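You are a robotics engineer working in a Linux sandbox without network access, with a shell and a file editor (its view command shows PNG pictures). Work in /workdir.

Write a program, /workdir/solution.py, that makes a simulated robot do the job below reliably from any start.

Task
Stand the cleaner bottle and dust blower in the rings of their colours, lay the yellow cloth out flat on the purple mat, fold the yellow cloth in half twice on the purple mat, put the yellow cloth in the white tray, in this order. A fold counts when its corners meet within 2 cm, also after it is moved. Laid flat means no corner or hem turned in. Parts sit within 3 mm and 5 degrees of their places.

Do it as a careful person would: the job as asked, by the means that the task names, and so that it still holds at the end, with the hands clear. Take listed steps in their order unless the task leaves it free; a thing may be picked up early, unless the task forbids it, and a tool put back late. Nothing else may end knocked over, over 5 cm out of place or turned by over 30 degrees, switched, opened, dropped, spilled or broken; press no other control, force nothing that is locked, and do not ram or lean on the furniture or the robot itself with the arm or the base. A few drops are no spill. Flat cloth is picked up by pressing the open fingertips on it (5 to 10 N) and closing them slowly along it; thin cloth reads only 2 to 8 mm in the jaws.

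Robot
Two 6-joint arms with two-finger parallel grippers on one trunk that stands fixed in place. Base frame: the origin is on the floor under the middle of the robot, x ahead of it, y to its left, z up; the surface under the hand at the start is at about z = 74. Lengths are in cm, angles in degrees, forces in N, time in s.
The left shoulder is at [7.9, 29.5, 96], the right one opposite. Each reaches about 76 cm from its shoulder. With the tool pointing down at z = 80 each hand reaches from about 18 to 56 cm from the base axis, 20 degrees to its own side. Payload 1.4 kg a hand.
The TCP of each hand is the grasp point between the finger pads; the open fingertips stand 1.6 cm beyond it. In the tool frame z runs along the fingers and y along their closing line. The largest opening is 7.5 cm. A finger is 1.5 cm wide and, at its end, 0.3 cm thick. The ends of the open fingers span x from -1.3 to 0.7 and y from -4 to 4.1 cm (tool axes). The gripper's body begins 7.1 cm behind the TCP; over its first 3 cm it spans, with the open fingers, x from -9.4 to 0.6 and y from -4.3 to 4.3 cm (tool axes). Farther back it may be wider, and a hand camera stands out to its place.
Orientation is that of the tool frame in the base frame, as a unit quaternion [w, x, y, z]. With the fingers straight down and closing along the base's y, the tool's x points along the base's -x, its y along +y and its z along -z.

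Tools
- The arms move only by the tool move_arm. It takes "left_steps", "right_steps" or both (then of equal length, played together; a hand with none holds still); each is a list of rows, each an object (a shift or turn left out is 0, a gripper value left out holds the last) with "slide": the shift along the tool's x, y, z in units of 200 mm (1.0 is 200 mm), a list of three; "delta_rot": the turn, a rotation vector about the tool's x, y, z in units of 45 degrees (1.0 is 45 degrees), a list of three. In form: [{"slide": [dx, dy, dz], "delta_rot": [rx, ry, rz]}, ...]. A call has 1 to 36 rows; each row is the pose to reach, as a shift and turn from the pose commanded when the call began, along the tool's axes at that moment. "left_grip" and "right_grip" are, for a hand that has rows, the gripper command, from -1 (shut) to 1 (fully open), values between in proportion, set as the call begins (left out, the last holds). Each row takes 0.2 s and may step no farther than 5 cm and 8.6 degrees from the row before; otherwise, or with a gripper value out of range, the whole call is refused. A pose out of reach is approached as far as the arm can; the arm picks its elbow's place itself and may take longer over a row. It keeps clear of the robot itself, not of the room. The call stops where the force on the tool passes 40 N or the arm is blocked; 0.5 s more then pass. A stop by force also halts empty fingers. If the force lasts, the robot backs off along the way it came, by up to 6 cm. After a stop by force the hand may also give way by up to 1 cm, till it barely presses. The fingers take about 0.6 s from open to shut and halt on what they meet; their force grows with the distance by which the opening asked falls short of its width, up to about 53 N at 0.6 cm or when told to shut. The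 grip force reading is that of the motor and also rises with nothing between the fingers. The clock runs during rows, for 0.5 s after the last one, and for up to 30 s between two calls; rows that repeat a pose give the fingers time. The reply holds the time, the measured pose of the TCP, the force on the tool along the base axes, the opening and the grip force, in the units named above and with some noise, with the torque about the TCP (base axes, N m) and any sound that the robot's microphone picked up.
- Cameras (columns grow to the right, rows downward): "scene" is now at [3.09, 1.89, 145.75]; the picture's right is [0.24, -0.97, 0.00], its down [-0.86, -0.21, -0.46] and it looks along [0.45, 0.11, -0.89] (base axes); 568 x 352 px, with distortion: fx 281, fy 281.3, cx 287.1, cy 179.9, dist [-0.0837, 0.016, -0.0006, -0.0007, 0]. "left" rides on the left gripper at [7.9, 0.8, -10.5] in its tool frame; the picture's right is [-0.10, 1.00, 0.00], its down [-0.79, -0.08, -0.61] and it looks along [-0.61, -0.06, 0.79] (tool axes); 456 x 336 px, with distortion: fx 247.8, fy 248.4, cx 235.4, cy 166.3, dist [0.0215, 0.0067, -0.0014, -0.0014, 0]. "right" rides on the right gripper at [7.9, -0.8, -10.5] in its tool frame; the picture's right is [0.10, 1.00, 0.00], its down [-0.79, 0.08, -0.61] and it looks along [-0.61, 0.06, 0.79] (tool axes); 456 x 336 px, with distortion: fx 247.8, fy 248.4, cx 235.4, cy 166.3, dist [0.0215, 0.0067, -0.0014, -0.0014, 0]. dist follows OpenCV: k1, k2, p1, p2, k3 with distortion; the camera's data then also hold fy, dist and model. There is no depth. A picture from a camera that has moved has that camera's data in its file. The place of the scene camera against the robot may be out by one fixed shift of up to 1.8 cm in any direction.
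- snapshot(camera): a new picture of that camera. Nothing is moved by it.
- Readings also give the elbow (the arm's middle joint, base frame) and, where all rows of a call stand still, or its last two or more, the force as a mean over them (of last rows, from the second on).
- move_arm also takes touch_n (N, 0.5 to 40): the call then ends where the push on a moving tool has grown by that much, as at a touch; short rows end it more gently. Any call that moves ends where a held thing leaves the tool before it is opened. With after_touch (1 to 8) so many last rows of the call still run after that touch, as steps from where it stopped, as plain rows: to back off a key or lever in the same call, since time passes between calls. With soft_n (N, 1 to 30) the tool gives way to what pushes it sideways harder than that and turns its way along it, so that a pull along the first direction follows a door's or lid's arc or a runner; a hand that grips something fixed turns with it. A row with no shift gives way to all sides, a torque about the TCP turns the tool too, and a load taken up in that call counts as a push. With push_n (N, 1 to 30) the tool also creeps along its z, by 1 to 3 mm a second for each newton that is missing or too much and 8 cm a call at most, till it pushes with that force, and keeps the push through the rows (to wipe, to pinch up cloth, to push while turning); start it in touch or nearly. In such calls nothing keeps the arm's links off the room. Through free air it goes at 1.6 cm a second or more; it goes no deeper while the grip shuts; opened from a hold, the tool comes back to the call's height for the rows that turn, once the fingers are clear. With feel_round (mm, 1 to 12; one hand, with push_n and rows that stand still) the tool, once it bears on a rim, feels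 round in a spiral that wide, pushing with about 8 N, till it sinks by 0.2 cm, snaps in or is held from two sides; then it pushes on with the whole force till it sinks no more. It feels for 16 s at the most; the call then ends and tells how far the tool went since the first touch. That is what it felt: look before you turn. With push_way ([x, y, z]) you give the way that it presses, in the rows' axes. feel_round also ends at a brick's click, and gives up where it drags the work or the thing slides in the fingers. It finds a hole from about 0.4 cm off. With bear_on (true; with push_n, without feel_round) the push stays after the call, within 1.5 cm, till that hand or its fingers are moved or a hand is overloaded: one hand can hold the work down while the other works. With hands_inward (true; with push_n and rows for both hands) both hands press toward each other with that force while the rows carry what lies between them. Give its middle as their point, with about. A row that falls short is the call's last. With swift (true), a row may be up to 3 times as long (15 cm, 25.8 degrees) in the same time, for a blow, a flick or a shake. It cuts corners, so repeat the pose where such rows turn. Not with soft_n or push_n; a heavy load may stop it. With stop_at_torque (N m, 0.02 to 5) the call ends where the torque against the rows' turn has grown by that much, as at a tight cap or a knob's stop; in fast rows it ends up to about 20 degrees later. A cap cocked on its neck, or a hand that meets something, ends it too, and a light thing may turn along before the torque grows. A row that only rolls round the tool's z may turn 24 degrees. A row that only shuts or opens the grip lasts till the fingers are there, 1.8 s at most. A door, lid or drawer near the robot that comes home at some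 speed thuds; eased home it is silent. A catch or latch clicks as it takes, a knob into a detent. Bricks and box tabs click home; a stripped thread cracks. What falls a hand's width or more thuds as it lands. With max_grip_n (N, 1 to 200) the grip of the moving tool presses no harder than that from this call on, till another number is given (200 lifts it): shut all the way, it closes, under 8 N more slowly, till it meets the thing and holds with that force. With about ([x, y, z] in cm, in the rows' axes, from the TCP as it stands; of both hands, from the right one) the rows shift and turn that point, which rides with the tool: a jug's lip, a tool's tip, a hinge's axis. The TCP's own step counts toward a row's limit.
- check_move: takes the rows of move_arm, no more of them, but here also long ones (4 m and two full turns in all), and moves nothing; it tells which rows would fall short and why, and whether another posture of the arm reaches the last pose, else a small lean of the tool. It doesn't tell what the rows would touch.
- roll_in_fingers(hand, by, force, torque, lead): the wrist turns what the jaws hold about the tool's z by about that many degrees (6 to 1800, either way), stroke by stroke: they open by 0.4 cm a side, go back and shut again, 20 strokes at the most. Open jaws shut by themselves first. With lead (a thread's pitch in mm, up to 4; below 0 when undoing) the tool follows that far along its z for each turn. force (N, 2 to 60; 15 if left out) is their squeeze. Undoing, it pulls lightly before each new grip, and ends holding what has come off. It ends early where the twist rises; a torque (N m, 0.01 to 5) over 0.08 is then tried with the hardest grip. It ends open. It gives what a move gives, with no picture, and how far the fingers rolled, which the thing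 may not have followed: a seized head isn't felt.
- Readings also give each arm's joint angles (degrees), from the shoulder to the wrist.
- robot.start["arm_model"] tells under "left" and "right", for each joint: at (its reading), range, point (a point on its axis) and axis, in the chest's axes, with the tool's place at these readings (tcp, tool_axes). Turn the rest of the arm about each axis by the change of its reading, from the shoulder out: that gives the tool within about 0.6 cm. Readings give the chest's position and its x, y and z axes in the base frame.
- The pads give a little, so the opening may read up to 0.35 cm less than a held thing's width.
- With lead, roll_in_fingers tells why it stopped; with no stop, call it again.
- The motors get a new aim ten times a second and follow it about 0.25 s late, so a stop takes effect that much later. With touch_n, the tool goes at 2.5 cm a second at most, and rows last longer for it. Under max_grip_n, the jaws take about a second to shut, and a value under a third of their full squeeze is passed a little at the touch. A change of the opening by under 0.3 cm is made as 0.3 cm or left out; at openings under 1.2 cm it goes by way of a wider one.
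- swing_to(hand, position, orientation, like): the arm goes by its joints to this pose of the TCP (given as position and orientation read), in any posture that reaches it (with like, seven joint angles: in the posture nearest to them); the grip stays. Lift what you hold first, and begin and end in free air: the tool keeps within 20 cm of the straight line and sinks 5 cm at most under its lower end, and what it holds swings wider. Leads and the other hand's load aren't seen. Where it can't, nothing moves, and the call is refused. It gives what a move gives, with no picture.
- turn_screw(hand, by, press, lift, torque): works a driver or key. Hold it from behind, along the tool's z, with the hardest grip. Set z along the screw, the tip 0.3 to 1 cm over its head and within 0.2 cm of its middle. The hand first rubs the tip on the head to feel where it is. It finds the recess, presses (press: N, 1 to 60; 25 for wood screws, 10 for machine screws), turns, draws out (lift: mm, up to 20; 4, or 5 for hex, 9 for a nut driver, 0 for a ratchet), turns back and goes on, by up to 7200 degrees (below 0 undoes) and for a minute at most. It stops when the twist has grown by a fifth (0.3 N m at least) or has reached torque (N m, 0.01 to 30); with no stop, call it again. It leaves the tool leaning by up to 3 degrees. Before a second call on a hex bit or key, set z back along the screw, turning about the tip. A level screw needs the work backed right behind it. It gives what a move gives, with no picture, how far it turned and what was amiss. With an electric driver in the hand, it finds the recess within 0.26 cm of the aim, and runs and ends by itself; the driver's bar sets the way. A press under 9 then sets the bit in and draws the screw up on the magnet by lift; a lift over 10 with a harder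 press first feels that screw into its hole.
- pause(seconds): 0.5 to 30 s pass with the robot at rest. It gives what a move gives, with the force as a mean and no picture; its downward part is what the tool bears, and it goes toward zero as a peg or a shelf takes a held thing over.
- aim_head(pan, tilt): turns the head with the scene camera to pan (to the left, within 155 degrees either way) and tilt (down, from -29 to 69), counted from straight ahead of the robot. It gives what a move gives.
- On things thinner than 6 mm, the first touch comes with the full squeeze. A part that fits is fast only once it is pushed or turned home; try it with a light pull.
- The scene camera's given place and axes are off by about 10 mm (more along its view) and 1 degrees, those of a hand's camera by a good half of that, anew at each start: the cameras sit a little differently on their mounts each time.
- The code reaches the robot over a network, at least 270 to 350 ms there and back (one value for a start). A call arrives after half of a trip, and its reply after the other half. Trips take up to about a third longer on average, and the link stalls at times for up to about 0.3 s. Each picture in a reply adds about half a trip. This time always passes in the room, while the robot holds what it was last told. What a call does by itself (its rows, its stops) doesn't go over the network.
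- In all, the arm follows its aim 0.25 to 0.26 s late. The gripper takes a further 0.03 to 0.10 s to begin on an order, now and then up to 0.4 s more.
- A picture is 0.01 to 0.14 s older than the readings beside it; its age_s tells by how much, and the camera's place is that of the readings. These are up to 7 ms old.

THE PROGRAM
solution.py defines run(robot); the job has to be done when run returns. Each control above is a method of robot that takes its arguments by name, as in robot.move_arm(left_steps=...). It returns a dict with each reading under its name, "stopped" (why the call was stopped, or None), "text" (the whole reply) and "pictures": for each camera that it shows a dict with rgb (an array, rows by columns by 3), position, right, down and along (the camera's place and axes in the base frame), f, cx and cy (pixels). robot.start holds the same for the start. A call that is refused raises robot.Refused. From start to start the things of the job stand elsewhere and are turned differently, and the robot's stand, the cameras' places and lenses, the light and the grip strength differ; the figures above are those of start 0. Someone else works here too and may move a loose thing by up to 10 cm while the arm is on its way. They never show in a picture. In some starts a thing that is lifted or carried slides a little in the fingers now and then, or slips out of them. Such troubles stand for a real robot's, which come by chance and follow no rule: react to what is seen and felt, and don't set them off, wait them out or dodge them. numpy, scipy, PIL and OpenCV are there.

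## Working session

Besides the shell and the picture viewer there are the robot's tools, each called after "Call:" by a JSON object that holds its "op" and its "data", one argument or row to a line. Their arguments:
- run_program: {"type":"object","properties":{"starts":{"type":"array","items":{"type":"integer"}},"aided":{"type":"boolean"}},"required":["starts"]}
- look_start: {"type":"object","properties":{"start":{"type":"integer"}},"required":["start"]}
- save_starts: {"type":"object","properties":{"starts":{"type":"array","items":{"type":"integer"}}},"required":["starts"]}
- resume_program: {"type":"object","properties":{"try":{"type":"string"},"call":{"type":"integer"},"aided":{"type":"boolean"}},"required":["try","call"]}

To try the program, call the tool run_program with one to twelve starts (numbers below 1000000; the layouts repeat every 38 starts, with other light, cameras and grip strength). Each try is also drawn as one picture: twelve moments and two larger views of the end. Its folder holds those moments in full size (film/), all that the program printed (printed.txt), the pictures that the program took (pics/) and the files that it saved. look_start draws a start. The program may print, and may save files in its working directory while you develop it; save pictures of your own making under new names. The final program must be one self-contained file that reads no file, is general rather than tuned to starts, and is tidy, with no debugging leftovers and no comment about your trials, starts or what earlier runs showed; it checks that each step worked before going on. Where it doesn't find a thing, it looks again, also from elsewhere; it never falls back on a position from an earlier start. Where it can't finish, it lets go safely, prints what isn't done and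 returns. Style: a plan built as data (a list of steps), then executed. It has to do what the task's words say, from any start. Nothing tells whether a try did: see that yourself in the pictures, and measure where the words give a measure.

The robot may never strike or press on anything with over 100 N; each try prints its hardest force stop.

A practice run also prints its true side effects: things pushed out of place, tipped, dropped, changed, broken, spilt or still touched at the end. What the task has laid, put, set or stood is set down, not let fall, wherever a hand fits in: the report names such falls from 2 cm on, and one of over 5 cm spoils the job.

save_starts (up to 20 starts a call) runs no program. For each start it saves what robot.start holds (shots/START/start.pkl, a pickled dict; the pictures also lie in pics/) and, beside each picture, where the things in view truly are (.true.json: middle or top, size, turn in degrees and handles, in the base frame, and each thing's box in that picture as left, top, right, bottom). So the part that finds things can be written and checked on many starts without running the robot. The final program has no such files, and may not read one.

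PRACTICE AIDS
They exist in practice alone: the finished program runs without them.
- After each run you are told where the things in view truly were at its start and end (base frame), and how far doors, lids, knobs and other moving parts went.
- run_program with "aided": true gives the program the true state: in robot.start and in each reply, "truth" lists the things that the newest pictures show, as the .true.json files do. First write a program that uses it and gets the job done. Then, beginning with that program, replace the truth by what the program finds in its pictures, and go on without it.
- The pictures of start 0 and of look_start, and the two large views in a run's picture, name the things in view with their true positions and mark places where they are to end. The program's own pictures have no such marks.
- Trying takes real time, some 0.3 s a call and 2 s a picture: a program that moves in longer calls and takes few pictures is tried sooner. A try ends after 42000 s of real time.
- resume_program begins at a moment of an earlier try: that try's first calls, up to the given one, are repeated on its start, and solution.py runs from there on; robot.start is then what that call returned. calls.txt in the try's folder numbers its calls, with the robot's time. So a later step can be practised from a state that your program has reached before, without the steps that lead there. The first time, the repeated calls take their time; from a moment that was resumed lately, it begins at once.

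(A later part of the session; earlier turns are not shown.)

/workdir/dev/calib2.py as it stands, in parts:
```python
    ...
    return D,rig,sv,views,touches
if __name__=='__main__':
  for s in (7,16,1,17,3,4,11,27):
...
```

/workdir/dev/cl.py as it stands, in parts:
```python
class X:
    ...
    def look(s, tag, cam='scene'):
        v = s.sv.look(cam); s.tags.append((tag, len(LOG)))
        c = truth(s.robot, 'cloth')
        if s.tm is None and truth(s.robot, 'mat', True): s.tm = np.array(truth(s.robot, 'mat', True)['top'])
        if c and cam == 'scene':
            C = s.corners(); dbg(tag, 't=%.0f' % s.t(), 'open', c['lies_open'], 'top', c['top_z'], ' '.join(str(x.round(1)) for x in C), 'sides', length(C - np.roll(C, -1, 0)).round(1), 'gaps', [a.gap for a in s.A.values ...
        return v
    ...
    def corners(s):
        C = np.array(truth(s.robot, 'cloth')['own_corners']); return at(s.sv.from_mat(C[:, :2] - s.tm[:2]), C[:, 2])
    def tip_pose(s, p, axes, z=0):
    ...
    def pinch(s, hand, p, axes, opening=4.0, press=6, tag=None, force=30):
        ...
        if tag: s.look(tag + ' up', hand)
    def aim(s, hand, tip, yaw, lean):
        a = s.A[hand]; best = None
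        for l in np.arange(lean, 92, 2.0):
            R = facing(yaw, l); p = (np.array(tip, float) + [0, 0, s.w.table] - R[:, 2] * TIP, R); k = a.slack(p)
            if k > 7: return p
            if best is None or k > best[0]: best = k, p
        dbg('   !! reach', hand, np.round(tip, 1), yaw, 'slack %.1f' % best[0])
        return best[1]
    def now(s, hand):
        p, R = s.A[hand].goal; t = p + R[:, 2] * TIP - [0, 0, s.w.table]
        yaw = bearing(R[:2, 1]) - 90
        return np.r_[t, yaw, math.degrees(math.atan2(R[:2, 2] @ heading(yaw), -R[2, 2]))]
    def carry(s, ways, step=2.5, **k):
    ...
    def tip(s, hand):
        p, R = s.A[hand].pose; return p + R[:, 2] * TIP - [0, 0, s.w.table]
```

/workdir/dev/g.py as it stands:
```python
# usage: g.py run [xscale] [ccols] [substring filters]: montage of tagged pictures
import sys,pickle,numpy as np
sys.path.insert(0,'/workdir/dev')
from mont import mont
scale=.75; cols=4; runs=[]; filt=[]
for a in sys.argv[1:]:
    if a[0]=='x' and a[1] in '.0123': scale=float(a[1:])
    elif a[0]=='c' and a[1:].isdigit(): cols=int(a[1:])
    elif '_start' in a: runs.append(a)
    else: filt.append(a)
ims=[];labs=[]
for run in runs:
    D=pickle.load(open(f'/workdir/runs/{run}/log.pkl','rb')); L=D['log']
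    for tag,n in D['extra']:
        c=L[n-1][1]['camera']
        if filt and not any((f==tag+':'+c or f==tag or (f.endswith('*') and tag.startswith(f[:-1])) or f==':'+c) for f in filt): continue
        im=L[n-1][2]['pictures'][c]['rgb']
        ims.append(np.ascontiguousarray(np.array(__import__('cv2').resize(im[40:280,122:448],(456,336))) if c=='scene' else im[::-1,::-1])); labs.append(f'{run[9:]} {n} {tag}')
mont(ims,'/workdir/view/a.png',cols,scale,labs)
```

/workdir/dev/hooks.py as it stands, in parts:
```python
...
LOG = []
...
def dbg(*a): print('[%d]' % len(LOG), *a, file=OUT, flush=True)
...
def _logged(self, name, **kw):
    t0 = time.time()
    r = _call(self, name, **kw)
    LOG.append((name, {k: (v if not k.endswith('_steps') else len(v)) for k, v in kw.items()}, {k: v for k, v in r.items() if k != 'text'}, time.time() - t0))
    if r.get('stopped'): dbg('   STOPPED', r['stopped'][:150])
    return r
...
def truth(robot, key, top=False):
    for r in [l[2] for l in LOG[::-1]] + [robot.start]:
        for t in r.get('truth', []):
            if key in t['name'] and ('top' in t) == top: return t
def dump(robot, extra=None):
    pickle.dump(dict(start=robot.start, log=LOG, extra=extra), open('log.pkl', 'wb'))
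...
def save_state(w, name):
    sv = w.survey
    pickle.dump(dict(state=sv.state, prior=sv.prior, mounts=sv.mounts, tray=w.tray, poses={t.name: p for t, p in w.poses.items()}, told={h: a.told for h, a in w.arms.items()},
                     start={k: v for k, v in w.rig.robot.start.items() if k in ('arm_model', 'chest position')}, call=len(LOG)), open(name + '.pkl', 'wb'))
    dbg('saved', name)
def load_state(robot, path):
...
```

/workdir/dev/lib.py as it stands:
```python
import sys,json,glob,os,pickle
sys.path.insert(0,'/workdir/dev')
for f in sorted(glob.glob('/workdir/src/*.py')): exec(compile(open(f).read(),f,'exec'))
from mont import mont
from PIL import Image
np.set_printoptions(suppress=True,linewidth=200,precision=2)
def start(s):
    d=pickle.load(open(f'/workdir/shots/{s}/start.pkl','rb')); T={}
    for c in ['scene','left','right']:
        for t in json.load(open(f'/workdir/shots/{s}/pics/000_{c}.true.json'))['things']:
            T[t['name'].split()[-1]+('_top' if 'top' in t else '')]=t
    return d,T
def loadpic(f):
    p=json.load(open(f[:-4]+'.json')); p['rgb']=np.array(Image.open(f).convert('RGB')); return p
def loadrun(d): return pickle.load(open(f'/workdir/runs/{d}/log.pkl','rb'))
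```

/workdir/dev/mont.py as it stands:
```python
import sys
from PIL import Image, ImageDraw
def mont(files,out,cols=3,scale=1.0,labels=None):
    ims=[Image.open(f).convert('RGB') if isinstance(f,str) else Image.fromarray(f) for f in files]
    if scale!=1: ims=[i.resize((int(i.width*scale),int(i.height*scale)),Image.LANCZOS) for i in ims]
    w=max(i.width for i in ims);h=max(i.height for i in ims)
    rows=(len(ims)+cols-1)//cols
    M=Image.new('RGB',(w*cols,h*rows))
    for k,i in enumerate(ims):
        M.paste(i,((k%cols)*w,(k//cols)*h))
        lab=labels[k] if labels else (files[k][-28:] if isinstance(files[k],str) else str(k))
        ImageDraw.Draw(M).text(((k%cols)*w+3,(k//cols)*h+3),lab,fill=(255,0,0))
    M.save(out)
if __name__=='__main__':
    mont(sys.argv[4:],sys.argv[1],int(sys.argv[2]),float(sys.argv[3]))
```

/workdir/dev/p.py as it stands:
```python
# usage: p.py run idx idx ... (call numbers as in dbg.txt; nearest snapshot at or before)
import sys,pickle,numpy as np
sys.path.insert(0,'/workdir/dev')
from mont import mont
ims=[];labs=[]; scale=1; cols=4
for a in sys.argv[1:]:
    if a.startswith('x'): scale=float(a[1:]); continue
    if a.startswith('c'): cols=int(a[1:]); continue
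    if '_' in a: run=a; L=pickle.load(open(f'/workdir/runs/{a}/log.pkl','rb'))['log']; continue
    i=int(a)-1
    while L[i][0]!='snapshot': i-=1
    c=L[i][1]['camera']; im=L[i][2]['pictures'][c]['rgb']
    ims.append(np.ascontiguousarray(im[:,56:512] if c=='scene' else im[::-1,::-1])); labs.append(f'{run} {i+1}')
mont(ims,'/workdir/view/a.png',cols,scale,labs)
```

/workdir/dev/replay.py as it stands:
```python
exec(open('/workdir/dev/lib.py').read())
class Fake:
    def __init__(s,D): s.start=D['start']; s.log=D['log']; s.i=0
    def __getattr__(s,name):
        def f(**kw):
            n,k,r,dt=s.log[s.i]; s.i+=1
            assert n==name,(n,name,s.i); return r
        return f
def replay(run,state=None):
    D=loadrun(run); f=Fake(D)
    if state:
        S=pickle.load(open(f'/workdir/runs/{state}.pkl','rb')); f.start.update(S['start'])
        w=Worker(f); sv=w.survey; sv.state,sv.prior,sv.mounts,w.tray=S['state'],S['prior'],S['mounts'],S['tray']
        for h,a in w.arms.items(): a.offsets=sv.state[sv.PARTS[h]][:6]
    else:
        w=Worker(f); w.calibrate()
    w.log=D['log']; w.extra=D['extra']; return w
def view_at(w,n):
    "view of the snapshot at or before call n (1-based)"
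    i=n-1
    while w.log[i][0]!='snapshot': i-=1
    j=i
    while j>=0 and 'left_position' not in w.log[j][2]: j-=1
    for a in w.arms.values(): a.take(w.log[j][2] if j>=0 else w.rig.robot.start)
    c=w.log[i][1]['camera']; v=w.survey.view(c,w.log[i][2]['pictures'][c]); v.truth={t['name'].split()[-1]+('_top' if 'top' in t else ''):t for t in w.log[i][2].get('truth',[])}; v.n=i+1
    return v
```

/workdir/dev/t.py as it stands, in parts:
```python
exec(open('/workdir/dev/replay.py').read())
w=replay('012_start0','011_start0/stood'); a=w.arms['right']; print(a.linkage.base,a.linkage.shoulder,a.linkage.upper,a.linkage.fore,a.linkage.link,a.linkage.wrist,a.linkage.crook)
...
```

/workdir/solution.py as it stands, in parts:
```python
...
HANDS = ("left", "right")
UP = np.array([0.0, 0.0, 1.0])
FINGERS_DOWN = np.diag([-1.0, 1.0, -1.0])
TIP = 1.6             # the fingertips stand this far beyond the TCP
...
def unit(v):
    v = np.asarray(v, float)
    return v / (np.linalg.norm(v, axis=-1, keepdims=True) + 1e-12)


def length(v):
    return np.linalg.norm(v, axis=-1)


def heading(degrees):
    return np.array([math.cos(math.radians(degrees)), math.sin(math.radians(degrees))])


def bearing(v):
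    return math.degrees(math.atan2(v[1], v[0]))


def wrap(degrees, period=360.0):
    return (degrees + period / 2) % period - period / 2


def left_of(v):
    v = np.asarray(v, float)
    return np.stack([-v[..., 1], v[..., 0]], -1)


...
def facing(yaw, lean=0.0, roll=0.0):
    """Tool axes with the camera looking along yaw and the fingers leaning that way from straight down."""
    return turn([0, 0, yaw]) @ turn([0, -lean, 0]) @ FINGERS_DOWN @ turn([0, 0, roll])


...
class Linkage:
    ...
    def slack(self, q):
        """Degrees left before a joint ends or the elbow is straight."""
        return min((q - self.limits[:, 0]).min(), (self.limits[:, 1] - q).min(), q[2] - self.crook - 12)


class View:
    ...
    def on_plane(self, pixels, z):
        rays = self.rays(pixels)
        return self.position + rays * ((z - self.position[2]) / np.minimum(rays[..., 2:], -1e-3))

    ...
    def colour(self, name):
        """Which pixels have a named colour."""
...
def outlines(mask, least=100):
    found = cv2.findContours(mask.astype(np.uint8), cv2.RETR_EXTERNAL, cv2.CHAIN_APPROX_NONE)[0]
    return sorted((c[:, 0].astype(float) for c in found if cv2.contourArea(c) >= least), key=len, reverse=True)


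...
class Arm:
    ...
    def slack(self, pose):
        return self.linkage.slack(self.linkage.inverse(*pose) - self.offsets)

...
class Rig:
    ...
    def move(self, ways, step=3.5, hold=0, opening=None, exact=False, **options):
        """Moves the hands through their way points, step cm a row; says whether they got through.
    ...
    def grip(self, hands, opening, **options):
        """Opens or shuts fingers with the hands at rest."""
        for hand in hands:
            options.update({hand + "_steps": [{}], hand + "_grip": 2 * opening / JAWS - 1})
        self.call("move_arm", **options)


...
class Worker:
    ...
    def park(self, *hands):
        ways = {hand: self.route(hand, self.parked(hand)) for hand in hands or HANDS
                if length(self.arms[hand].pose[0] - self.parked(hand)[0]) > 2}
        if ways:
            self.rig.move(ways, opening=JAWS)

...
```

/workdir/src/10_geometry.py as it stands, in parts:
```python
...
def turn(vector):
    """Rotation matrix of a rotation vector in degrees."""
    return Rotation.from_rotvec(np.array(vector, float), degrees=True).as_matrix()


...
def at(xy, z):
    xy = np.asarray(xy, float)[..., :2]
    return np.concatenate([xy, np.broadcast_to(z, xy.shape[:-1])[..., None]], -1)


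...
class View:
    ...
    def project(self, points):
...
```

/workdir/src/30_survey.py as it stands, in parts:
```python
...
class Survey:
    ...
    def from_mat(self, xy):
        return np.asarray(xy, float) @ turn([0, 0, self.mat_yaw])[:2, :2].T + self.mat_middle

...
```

View /workdir/view/a.png

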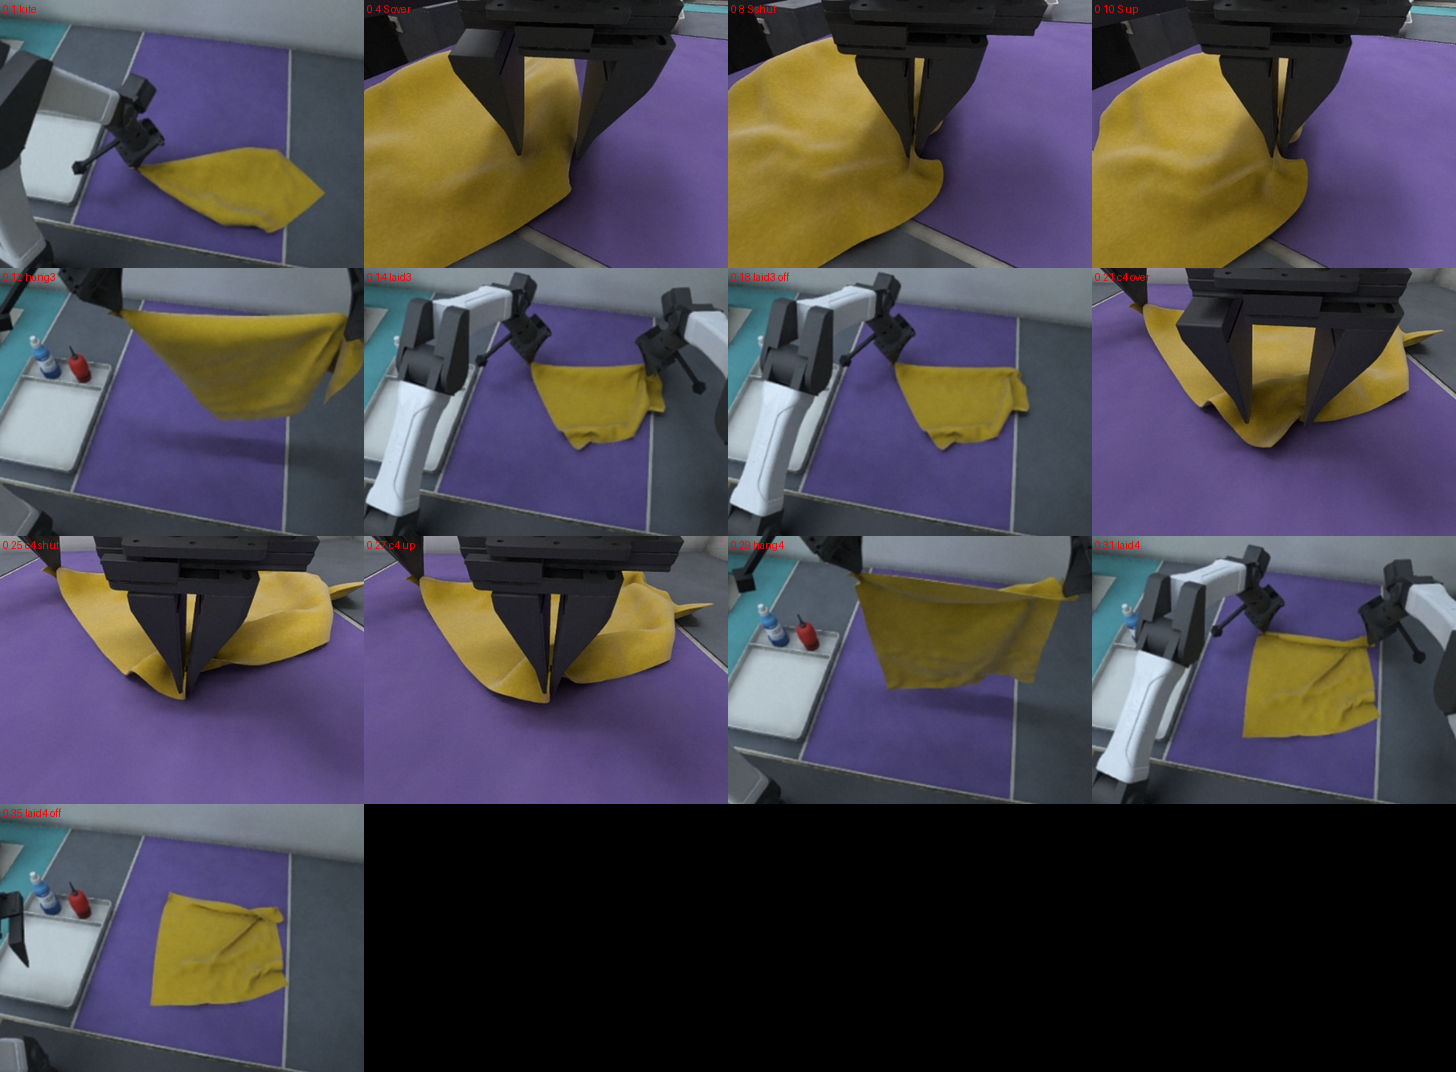

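```bash
cd /workdir; cat >> dev/cl.py <<'E'
    def go(s, *bs, **k): return s.carry({h: [b[h] for b in bs] for h in bs[0]}, **k)
    def corner(s, near):
        C = s.corners(); k = length(C[:, :2] - near).argmin()
        return C[k, :2], unit(unit(C[k - 1] - C[k]) + unit(C[(k + 1) % 4] - C[k]))[:2]
    def off(s, hands, shift=(0, 0), opening=3.5):
        s.rig.grip(hands, opening); s.carry({h: [s.now(h) + [*shift, 3, 0, 0], s.now(h) + [*shift, 9, 0, 0]] for h in hands})
E
cat > dev/e10.py <<'E'
def run(robot):
    w = load_state(robot, '014_start0/flat'); x = X(w); rig = w.rig; A = w.arms; T = w.table
    try:
        x.look('start')
        for h, near, d in (('left', (28, 16), heading(-45)), ('right', (39, -17), heading(60))):
            c, _ = x.corner(near); x.pinch(h, c + 2.6 * d, facing(bearing(d), 10), 4, tag=h[0] + 'near'); x.look('held')
        D = 32.0
        def both(xx, z, lean, yc=3, yaw=45, half=D / 2): return {'left': (xx, yc + half, z, -yaw, lean), 'right': (xx, yc - half, z, yaw, lean)}
        x.go(both(42, 20, 20, half=15), both(55, 38, 30, yaw=25), both(61, 35, 30, yaw=15), hold=4); x.look('hang'); dbg('tips', x.tip('left'), x.tip('right'), A['left'].force, A['right'].force)
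        x.go(both(61, 31, 30, yaw=15), both(36, 7, 10), both(29.5, 2, 10), both(29, .5, 10), step=2); x.look('laid')
        x.off(HANDS); x.look('off', 'left'); x.look('off', 'right'); w.park(); x.look('flat')
        save_state(w, 'flat')
        near = {h: x.corner((28, 3 + s * 17))[0] for h, s in zip(HANDS, (1, -1))}
        for h, s in zip(HANDS, (1, -1)):
            c, _ = x.corner((62, 3 + s * 17)); x.pinch(h, c + [-1.5, -s * 2.6], facing(0, 30), 4, tag=h[0] + 'far'); x.look('held')
        st = {h: x.now(h) for h in HANDS}; en = {h: np.r_[near[h] + [1.5, -s * 2.3], 1.0, -s * 35, 10] for h, s in zip(HANDS, (1, -1))}
        x.carry({h: [st[h] + (en[h] - st[h]) * u + [0, 0, z, 0, 0] for u, z in ((.1, 4), (.3, 8), (.5, 9), (.7, 8), (.9, 4), (1, 0))] for h in HANDS}, step=2, hold=2)
        x.look('fold1 held'); x.look('f1', 'left'); x.look('f1', 'right'); dbg('tips', x.tip('left'), x.tip('right'))
        x.off(HANDS); x.look('f1 off', 'left'); x.look('f1 off', 'right'); w.park(); x.look('fold1')
        save_state(w, 'fold1')
    finally:
        dump(robot, x.tags)
E
cat src/*.py dev/hooks.py dev/cl.py dev/e10.py > solution.py; tail -1 runs/014_start0/calls.txt
```

```text
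149 281.8 s snapshot
```

Call:
{"op": "resume_program", "data": {
  "try": "014_start0",
  "call": 149,
  "aided": true
}}

```text
start 0: the program ran to its end; ended at 389 s after 61 calls; force stops 0; side effects: none; picture: runs/015_start0/film.png
truly, at the start (base frame, cm): blue screen cleaner bottle middle [42.9, 16.1, 81.2], turned -69.0 degrees; red dust blower middle [60.9, 7.5, 80.4], turned 2.0 degrees; yellow cloth middle [43.9, -23.8, 75.8], its own corners [[37.6, -19.3, 74.1], [36.0, -30.8, 74.1], [51.3, -24.1, 74.1], [43.5, -15.6, 74.5]], 25% lying open; purple mat top [54.6, 8.6, 74.0], turned -90.0 degrees; white tray top [36.8, 46.9, 74.4], turned -90.0 degrees; white tray middle [40.6, 46.9, 75.8], turned -90.0 degrees
truly, at the end (base frame, cm): blue screen cleaner bottle middle [53.1, 52.0, 81.6], turned -22.0 degrees; red dust blower middle [53.0, 42.0, 80.8], turned 39.0 degrees; yellow cloth middle [33.1, 2.8, 74.6], its own corners [[34.2, -12.5, 74.4], [30.7, -14.8, 74.1], [26.8, 19.0, 74.1], [31.0, 16.2, 75.8]], 40% lying open; purple mat top [54.6, 8.6, 74.0], turned -90.0 degrees; white tray top [36.8, 46.9, 74.4], turned -90.0 degrees; white tray middle [40.6, 46.9, 75.8], turned -90.0 degrees
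```

```bash
cd /workdir; grep -v STOPPED runs/015_start0/dbg.txt | cut -c1-220; python dev/g.py 015_start0 x.62 c6
```

```text
[1] start t=0 open 0.8 top 77.0 [ 58.2 -14.8  75.7] [ 39.5 -17.   74.1] [28.2 16.2 74.1] [63.4 18.6 75.5] sides [18.9 35.1 35.3 33.7] gaps [7.46, 7.5]
[7] pinch left touch z 0.12 F [0.59 0.03 7.3 ] [-0.13  1.63  8.15] gap 0.24 31.9 tip [0.26 0.34 0.03] t=296
[9]    lifted gap 0.24 32.7
[11] held t=298 open 0.76 top 78.2 [ 57.9 -14.7  75.6] [ 38.2 -16.8  74.1] [28.3 16.1 77.6] [61.5 18.9 76. ] sides [19.9 34.6 33.4 33.8] gaps [0.24, 7.5]
[17] pinch right touch z -0.02 F [-0.23 -1.18  6.96] [-0.2   1.09  8.24] gap 0.17 33.0 tip [-0.41  0.3  -0.13] t=312
[19]    lifted gap 0.16 32.5
[21] held t=314 open 0.73 top 78.3 [ 56.8 -14.4  75.9] [ 38.5 -16.2  77.5] [28.4 15.7 77.7] [61.5 18.9 76. ] sides [18.5 33.5 33.2 33.6] gaps [0.24, 0.16]
[23] hang t=321 open 0.09 top 111.2 [ 60.6 -10.2  75.5] [ 58.  -13.1 109. ] [ 58.1  18.8 108.5] [65.6 23.2 80.3] sides [33.7 31.9 29.5 34.2] gaps [0.24, 0.14]
[23] tips [60.68 18.65 34.81] [ 61.03 -12.44  35.68] [ 1.78 -1.    1.05] [-3.19 -0.53 -2.35]
[25] laid t=328 open 0.91 top 76.8 [60.4 -9.1 74.1] [ 27.8 -14.3  75.6] [27.4 19.8 75.5] [58.9 23.2 75.8] sides [33.  34.  31.7 32.4] gaps [0.25, 0.14]
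[31] flat t=336 open 0.94 top 76.8 [60.4 -9.1 74.1] [ 27.2 -14.6  74.2] [25.8 16.5 74.4] [58.9 23.2 75.8] sides [33.6 31.2 33.9 32.4] gaps [7.5, 7.45]
[31] saved flat
[37] pinch left touch z 0.43 F [-2.88  0.33  8.14] [-1.87  0.62  8.1 ] gap 0.22 32.3 tip [ 0.62 -0.01  0.29] t=350
[39]    lifted gap 0.22 33.0
[41] held t=352 open 0.93 top 77.4 [60.8 -9.1 74.1] [ 28.2 -14.4  74.1] [25.8 17.4 74.5] [59.  21.6 74.6] sides [33.  31.8 33.5 30.8] gaps [0.22, 7.45]
[47] pinch right touch z 1.22 F [-2.71 -1.08  1.25] [-2.67 -0.68  7.73] gap 0.18 29.8 tip [ 0.38 -0.07 -0.05] t=366
[49]    lifted gap 0.18 29.2
[51] held t=368 open 0.9 top 77.5 [62.2 -8.8 75. ] [ 29.3 -14.7  74.1] [25.8 17.4 74.5] [59.1 21.3 74.7] sides [33.4 32.2 33.6 30.3] gaps [0.22, 0.18]
[53] fold1 held t=375 open 0.37 top 76.7 [ 33.5 -11.3  75.3] [ 29.4 -14.9  74.1] [25.5 18.4 74.3] [29.4 14.2 75. ] sides [ 5.5 33.5  5.8 25.9] gaps [0.22, 0.18]
[55] tips [27.51 13.69  1.1 ] [ 28.9  -11.98   1.22]
[61] fold1 t=388 open 0.4 top 77.2 [ 32.9 -12.6  74.4] [ 29.4 -14.9  74.1] [25.9 19.  74.1] [30.1 16.1 75.8] sides [ 4.2 34.   5.3 28.9] gaps [7.5, 7.48]
[61] saved fold1
```

View /workdir/view/a.png

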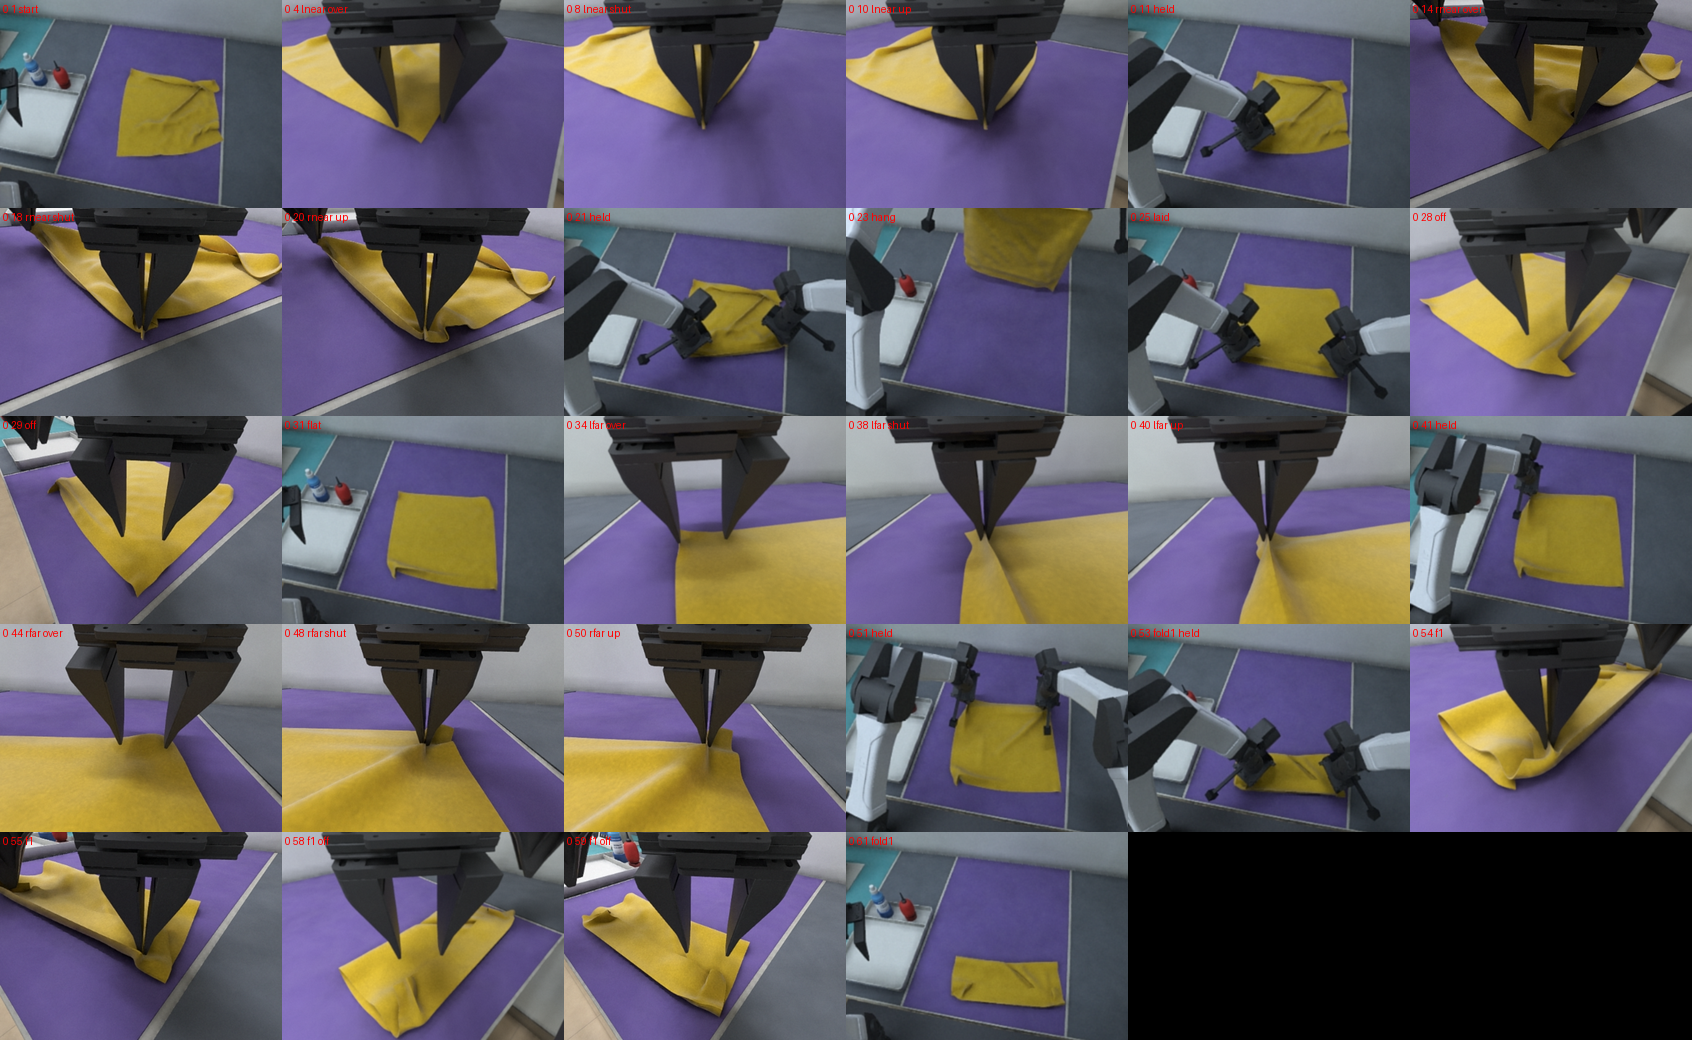

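```bash
cd /workdir; python dev/p.py x1.15 c3 015_start0 28 29 54 55 58 59
```

```text
(no output)
```

View /workdir/view/a.png

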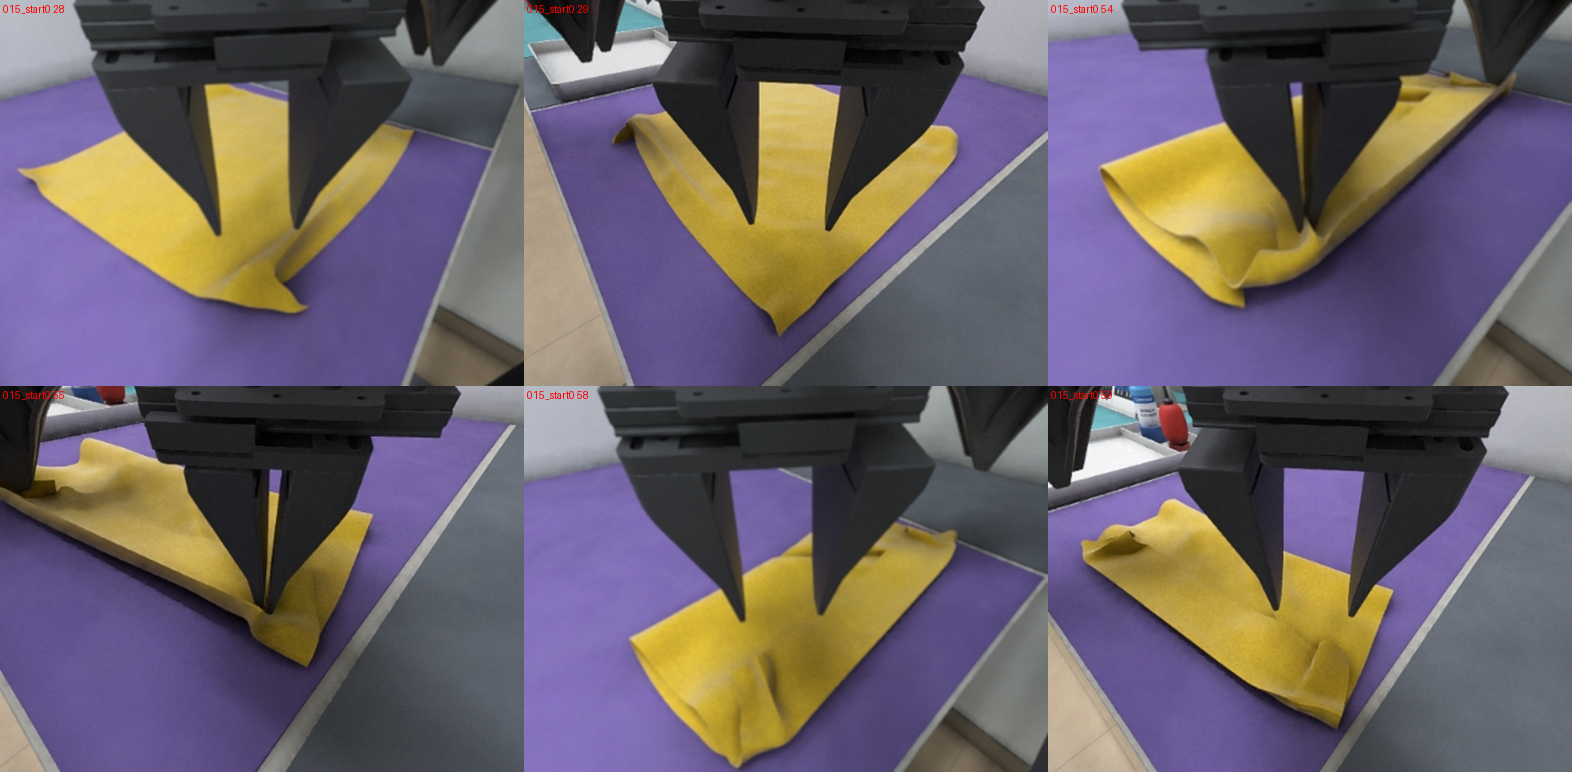

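```bash
cd /workdir; cat > dev/top.py <<'E'
# usage: top.py run state n n ...: pictures laid onto the table plane (x up, y left), 5 cm ticks, true corners marked
exec(open('/workdir/dev/replay.py').read())
def top(w,v,box=(20,68,-24,28),k=9,z=.3):
    X,Y=np.meshgrid(np.arange(box[1],box[0],-1/k),np.arange(box[3],box[2],-1/k),indexing='ij')
    px=v.project(at(np.stack([X,Y],-1),w.table+z)).astype(np.float32)
    im=cv2.remap(v.rgb,px,None,cv2.INTER_CUBIC)
    P=lambda p:(int((box[3]-p[1])*k),int((box[1]-p[0])*k))
    for a in range(0,80,5):
        for b in range(-60,60,5): cv2.circle(im,P((a,b)),2 if a%10==0 and b%10==0 else 1,(255,255,255),-1)
    for a in range(0,80,10): cv2.putText(im,str(a),P((a,box[3])),0,.4,(255,255,255))
    for b in range(-60,60,10): cv2.putText(im,str(b),P((box[0]+.5,b)),0,.4,(255,255,255))
    if 'cloth' in v.truth and hasattr(w,'tm'):
        for c in v.truth['cloth']['own_corners']: cv2.circle(im,P(w.survey.from_mat((np.array(c[:2])-w.tm[:2])@turn([0,0,w.survey.mat_yaw if abs(w.survey.mat_yaw)>20 else 0])[:2,:2])),3,(255,0,0),1)
    return im,P
def find_tm(w):
    for l in w.log:
        for t in l[2].get('truth',[]):
            if 'mat' in t['name'] and 'top' in t: w.tm=np.array(t['top']); return
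if __name__=='__main__':
    w=replay(sys.argv[1],sys.argv[2] if '/' in sys.argv[2] else None); find_tm(w)
    ns=[int(a) for a in sys.argv[3:]]
    mont([top(w,view_at(w,n))[0] for n in ns],'/workdir/view/a.png',min(len(ns),4),1,[str(n) for n in ns])
E
python dev/top.py 015_start0 014_start0/flat 31 51 61 59
```

```text
(no output)
```

View /workdir/view/a.png

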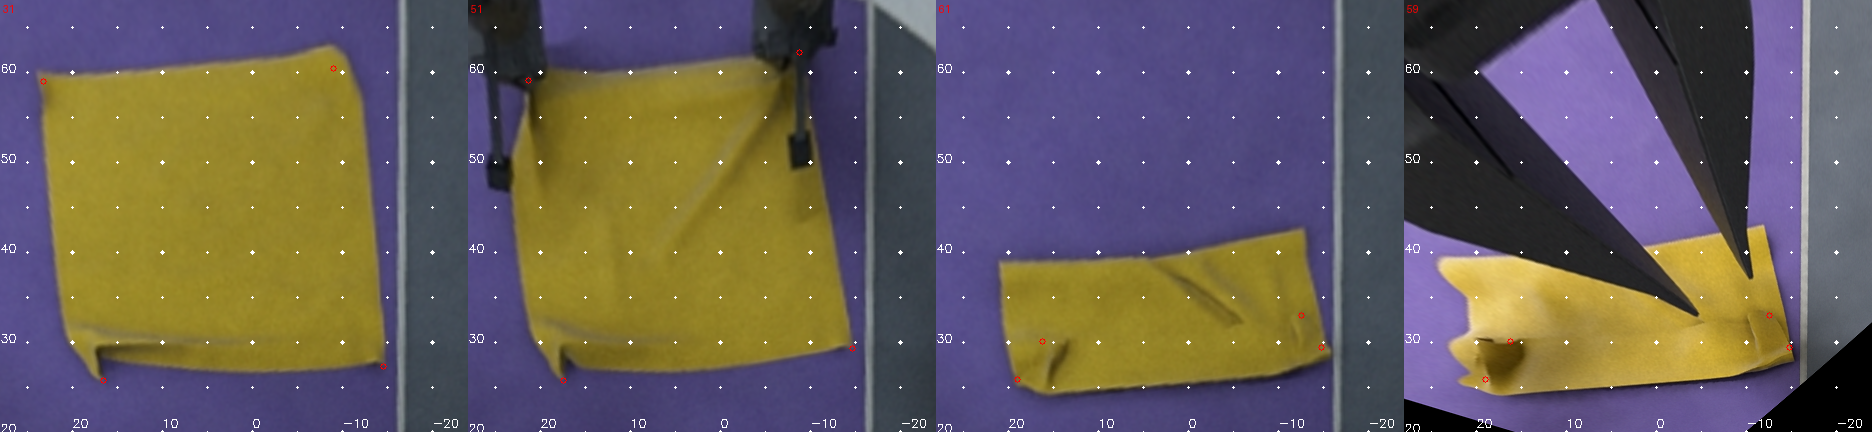

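```bash
cd /workdir; python - <<'E'
s=open('dev/cl.py').read()
s=s[:s.index('    def aim(s')]+'''    def aim(s, hand, tip, yaw, lean, tilt=0):
        a = s.A[hand]; best = None
        for l in np.arange(lean, 92, 2.0):
            R = turn([0, 0, yaw]) @ turn([tilt, 0, 0]) @ facing(0, l); p = (np.array(tip, float) + [0, 0, s.w.table] - R[:, 2] * TIP, R); k = a.slack(p)
            if k > 7: return p
            if best is None or k > best[0]: best = k, p
        dbg('   !! reach', hand, np.round(tip, 1), yaw, 'slack %.1f' % best[0])
        return best[1]
    def now(s, hand):
        p, R = s.A[hand].goal; t = p + R[:, 2] * TIP - [0, 0, s.w.table]
        yaw, tilt, lean = Rotation.from_matrix(R @ FINGERS_DOWN).as_euler('ZXY', degrees=True)
        return np.r_[t, yaw, -lean, tilt]
    def carry(s, ways, step=2.5, **k):
        "ways: hand -> list of (x, y, h, yaw, lean[, tilt])"
        hands = list(ways); cur = [s.now(h) for h in hands]; out = {h: [] for h in hands}
        for leg in zip(*ways.values()):
            leg = [np.r_[p, 0.0][:6] for p in leg]
            for c, p in zip(cur, leg): p[3] = c[3] + wrap(p[3] - c[3])
            n = max(1, math.ceil(max(length(p[:3] - c[:3]) for c, p in zip(cur, leg)) / step))
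            for i in range(1, n + 1):
                for h, c, p in zip(hands, cur, leg):
                    q = c + (p - c) * i / n; out[h].append(s.aim(h, q[:3], *q[3:]))
            cur = leg
        ok = s.rig.move(out, step=4.5, **k)
        if not ok: dbg('   !! carry fell short', {k: v for k, v in LOG[-1][2].items() if 'reach' in k or 'short' in k})
        return ok
    def outline(s, v, z=0.3):
        o = outlines(cv2.morphologyEx(v.colour('yellow').astype(np.uint8), cv2.MORPH_OPEN, np.ones((2, 2))))[0]
        return v.on_plane(o, s.w.table + z)[:, :2]
    def tip(s, hand):
        p, R = s.A[hand].pose; return p + R[:, 2] * TIP - [0, 0, s.w.table]
    def go(s, *bs, **k): return s.carry({h: [b[h] for b in bs] for h in bs[0]}, **k)
    def corner(s, near):
        C = s.corners(); k = length(C[:, :2] - near).argmin()
        return C[k, :2], unit(unit(C[k - 1] - C[k]) + unit(C[(k + 1) % 4] - C[k]))[:2]
    def off(s, hands, shift=(0, 0), opening=3.5):
        if opening: s.rig.grip(hands, opening)
        s.carry({h: [s.now(h) + [*shift, 3, 0, 0, 0], s.now(h) + [*shift, 9, 0, 0, 0]] for h in hands})
    def unpinch(s, hands, opening=4, press=3):
        way = (s.A[hands[0]].told[1].T @ -UP).tolist()
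        s.rig.move({h: s.A[h].goal for h in hands}, hold=4, push_n=press, push_way=way); dbg('pressed', [(s.tip(h), s.A[h].force) for h in hands])
        s.rig.move({h: s.A[h].goal for h in hands}, hold=3, push_n=press, push_way=way, opening=opening); dbg('opened', [(s.tip(h), s.A[h].force) for h in hands])
'''
open('dev/cl.py','w').write(s)
s=open('dev/hooks.py').read()
s=s.replace("    if r.get('stopped'): dbg","    if r.get('stopped') and not (kw.get('touch_n') and 'as much as was asked' in r['stopped']): dbg")
open('dev/hooks.py','w').write(s)
E
cat > dev/e11.py <<'E'
def run(robot):
    w = load_state(robot, '015_start0/flat'); x = X(w); rig = w.rig; A = w.arms; T = w.table
    S = dict(zip(HANDS, (1, -1)))
    try:
        x.look('start')
        for h, near, d in (('left', (26, 16), heading(10)), ('right', (27, -15), heading(45))):
            c, _ = x.corner(near); x.pinch(h, c + 2.0 * d, facing(bearing(d) if h == 'right' else -5, 0 if h == 'left' else 10), 3); x.look('held')
        def both(xx, z, lean, yc=3, yaw=45, half=16, tilt=0): return {h: (xx, yc + s * half, z, -s * yaw, lean, s * tilt) for h, s in S.items()}
        x.go(both(42, 20, 20, half=15), both(55, 38, 30, yaw=25), both(68, 36, 30, yaw=15), hold=4); x.look('hang'); dbg('tips', x.tip('left'), x.tip('right'), A['left'].force, A['right'].force)
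        x.go(both(66, 31, 30, yaw=15), both(40, 6, 10), both(31, 2, 10), both(29, 1, 10, half=15.6), step=2); x.look('laid')
        x.unpinch(HANDS); x.off(HANDS, opening=0); x.look('off', 'left'); x.look('off', 'right'); w.park(); x.look('flat')
        save_state(w, 'flat')
        for h, s in S.items():
            x.look('-'); a, b = x.corner((28, 3 + s * 17))[0], x.corner((62, 3 + s * 17))[0]; n = left_of(unit(b - a)) * -s
            x.pinch(h, (a + b) / 2 + 1.3 * n, facing(bearing(n), 10), 3.5, tag=h[0] + 'mid')
        x.look('held'); D = length(x.tip('left') - x.tip('right')); dbg('D', D)
        b = lambda xx, z, tilt=0, half=D / 2 + .3: both(xx, z, 10, yaw=80, half=half, tilt=tilt)
        x.go(b(45, 10), b(48, 20), b(54, 19, 20), hold=3); x.look('hang1'); x.look('hang1', 'left')
        x.go(b(52, 15, 30), b(39, 4, 35), b(31, 1.5, 40), b(30, 1, 40, D / 2), step=2); x.look('laid1')
        x.off(HANDS, (-2, 0), 2.5); x.look('f1 off', 'left'); x.look('f1 off', 'right'); w.park(); v = x.look('fold1')
        save_state(w, 'fold1')
        o = x.outline(v); c = (o.max(0) + o.min(0)) / 2; dbg('box', o.min(0), o.max(0))
        x.pinch('left', c, facing(0, 15), 6, tag='two')
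        x.carry({'left': [(*c, 10, 0, 15)]}); x.look('up10'); x.look('up10', 'right')
        x.carry({'left': [(*c, 20, 0, 15)]}, hold=3); x.look('up20'); x.look('up20', 'right')
        x.carry({'left': [(c[0], c[1] - 8, 19, 0, 15), (c[0], c[1] + 8, 4, 0, 15, -30), (c[0], c[1] + 16, 1.5, 0, 15, -35)]}, step=2); x.look('laid2')
        x.off(['left'], (0, 2), 2.5); x.look('f2 off', 'left'); w.park(); x.look('fold2')
        save_state(w, 'fold2')
    finally:
        dump(robot, x.tags)
E
cat src/*.py dev/hooks.py dev/cl.py dev/e11.py > solution.py
```

```text
(no output)
```

Call:
{"op": "resume_program", "data": {
  "try": "015_start0",
  "call": 180,
  "aided": true
}}

```text
start 0: the program ran to its end; ended at 473 s after 80 calls; force stops 0; side effects: none; picture: runs/016_start0/film.png
truly, at the start (base frame, cm): blue screen cleaner bottle middle [42.9, 16.1, 81.2], turned -69.0 degrees; red dust blower middle [60.9, 7.5, 80.4], turned 2.0 degrees; yellow cloth middle [43.9, -23.8, 75.8], its own corners [[37.6, -19.3, 74.1], [36.0, -30.8, 74.1], [51.3, -24.1, 74.1], [43.5, -15.6, 74.5]], 25% lying open; purple mat top [54.6, 8.6, 74.0], turned -90.0 degrees; white tray top [36.8, 46.9, 74.4], turned -90.0 degrees; white tray middle [40.6, 46.9, 75.8], turned -90.0 degrees
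truly, at the end (base frame, cm): blue screen cleaner bottle middle [53.1, 52.0, 81.6], turned -22.0 degrees; red dust blower middle [53.0, 42.0, 80.8], turned 39.0 degrees; yellow cloth middle [51.6, 24.9, 75.6], its own corners [[64.8, 21.0, 75.2], [53.6, 25.8, 74.2], [48.6, 13.3, 74.1], [48.3, 15.6, 76.0]], 27% lying open; purple mat top [54.6, 8.6, 74.0], turned -90.0 degrees; white tray top [36.8, 46.9, 74.4], turned -90.0 degrees; white tray middle [40.6, 46.9, 75.8], turned -90.0 degrees
```

```bash
cd /workdir; grep -v 'lifted\| - t' runs/016_start0/dbg.txt | cut -c1-200; python dev/g.py 016_start0 x.62 c6 hang laid off flat 'lmid up' 'rmid up' hang1 laid1 'f1 off' fold1 'two up' up10 up20 laid2 'f2 off' fold2
```

```text
[1] start t=0 open 0.94 top 76.8 [60.4 -9.1 74.1] [ 27.2 -14.6  74.2] [25.8 16.5 74.4] [58.9 23.2 75.8] sides [33.6 31.2 33.9 32.4] gaps [7.5, 7.45]
[6] pinch left touch z 0.01 F [-0.06  0.15  7.52] [0.38 0.79 8.14] gap 0.26 32.7 tip [ 0.    0.02 -0.04] t=349
[8] held t=351 open 0.92 top 79.0 [60.4 -9.1 74.1] [ 26.8 -14.1  74.1] [25.5 17.1 77. ] [58.7 23.2 75.8] sides [33.9 31.4 33.9 32.4] gaps [0.25, 7.45]
[13] pinch right touch z 0.08 F [-0.11 -0.37  6.42] [-1.9   0.52  7.98] gap 0.22 32.2 tip [-0.23  0.28 -0.  ] t=364
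[15] held t=365 open 0.87 top 79.0 [ 60.3 -10.1  74.1] [ 27.3 -14.3  77.2] [25.6 17.  77.1] [58.7 22.8 75.9] sides [33.4 31.4 33.7 33. ] gaps [0.25, 0.22]
[16]    STOPPED stopped in row 27 (right hand): the held thing left the tool; the commanded pose is now the measured one
[16]    !! carry fell short {}
[17] hang t=372 open 0.12 top 113.8 [70.  24.3 74.1] [67.9 12.4 82.6] [ 65.9  18.6 108.7] [61.8 19.1 84.6] sides [14.8 26.9 24.4 14.3] gaps [0.25, 0.0]
[17] tips [67.78 18.65 35.93] [ 67.62 -12.61  36.39] [-0.79 -0.17 -0.69] [-0.69 -0.23  0.  ]
[19] laid t=379 open 0.37 top 78.2 [69.4 24.  74.7] [59.3 19.9 76.7] [27.4 20.  74.8] [54.6 24.7 74.6] sides [11.1 32.  27.7 14.8] gaps [0.25, 0.0]
[20] pressed [(array([29.22, 18.55,  0.6 ]), array([ 0.47, -0.27,  0.7 ])), (array([ 28.96, -12.59,   0.7 ]), array([ 0.22, -0.22,  0.55]))]
[21] opened [(array([29.19, 18.62,  0.33]), array([-0.07,  0.08,  1.38])), (array([ 29.  , -12.6 ,   0.36]), array([-0.51, -0.06,  1.4 ]))]
[26] flat t=390 open 0.38 top 78.2 [69.4 24.  74.7] [59.4 19.9 76.6] [26.3 17.8 75.1] [54.6 24.7 74.5] sides [11.  33.2 29.2 14.8] gaps [7.45, 7.5]
[26] saved flat
[33] pinch left touch z 0.35 F [-1.55  0.7   7.23] [-2.89  0.65  7.96] gap 0.14 33.3 tip [-0.21  0.05  0.18] t=405
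[43] pinch right touch z 11.04 F [-2.  -0.3  0.3] [0.28 0.35 0.5 ] gap 0.0 28.6 tip [ -7.08 -19.66  10.59] t=417
[47] held t=419 open 0.37 top 78.0 [69.6 23.8 74.7] [58.5 19.8 76.9] [27.8 18.8 76.6] [54.6 24.7 74.7] sides [12.  30.7 27.6 15. ] gaps [0.14, 0.0]
[47] D 20.727976932244722
[49] hang1 t=425 open 0.2 top 93.8 [67.4 22.6 74.4] [56.2 20.7 75.8] [45.6 15.3 79.8] [43.9 17.  74.7] sides [11.5 12.6  5.7 24.2] gaps [0.14, 0.0]
[51]    !! carry fell short {'left hand out of reach, approached as far as the arm can': 'row 11 (row 11: the arm would meet the other arm; short by 1.2 cm and 0.0 degrees)'}
[52] laid1 t=429 open 0.26 top 82.2 [67.3 22.4 74.5] [55.5 20.8 75.9] [44.2 18.3 74.3] [44.4 17.  74.1] sides [12.  11.7  1.3 23.6] gaps [0.14, 0.0]
[58] fold1 t=438 open 0.26 top 82.0 [67.3 22.4 74.5] [55.5 20.8 75.9] [44.2 18.3 74.3] [44.4 17.  74.1] sides [12.  11.7  1.3 23.6] gaps [7.5, 7.5]
[58] saved fold1
[58] box [41.88  6.05] [65.95 22.27]
[64] pinch left touch z 0.97 F [-1.03  0.25  3.4 ] [-1.78  0.82  8.07] gap 0.47 31.7 tip [0.21 0.2  0.25] t=452
[69] up10 t=455 open 0.17 top 87.1 [62.4 17.9 74.1] [54.  15.8 78.6] [44.3 18.1 74.5] [44.4 17.  74.1] sides [ 9.7 10.8  1.2 18. ] gaps [0.46, 7.5]
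[72] up20 t=459 open 0.14 top 97.4 [61.3 17.  84.2] [54.3 14.9 89. ] [44.5 15.8 74.1] [49.6 16.7 77.1] sides [ 8.7 17.9  5.9 13.7] gaps [0.46, 7.5]
[75] laid2 t=465 open 0.26 top 79.2 [63.7 20.4 75.1] [52.8 25.5 74.2] [47.7 13.1 74.1] [47.4 15.3 76.1] sides [12.1 13.3  3.  17. ] gaps [0.44, 7.5]
[80] fold2 t=472 open 0.27 top 78.8 [63.9 20.6 75.2] [52.8 25.5 74.2] [47.6 13.  74.1] [47.3 15.3 76. ] sides [12.2 13.5  3.  17.4] gaps [7.5, 7.5]
[80] saved fold2
```

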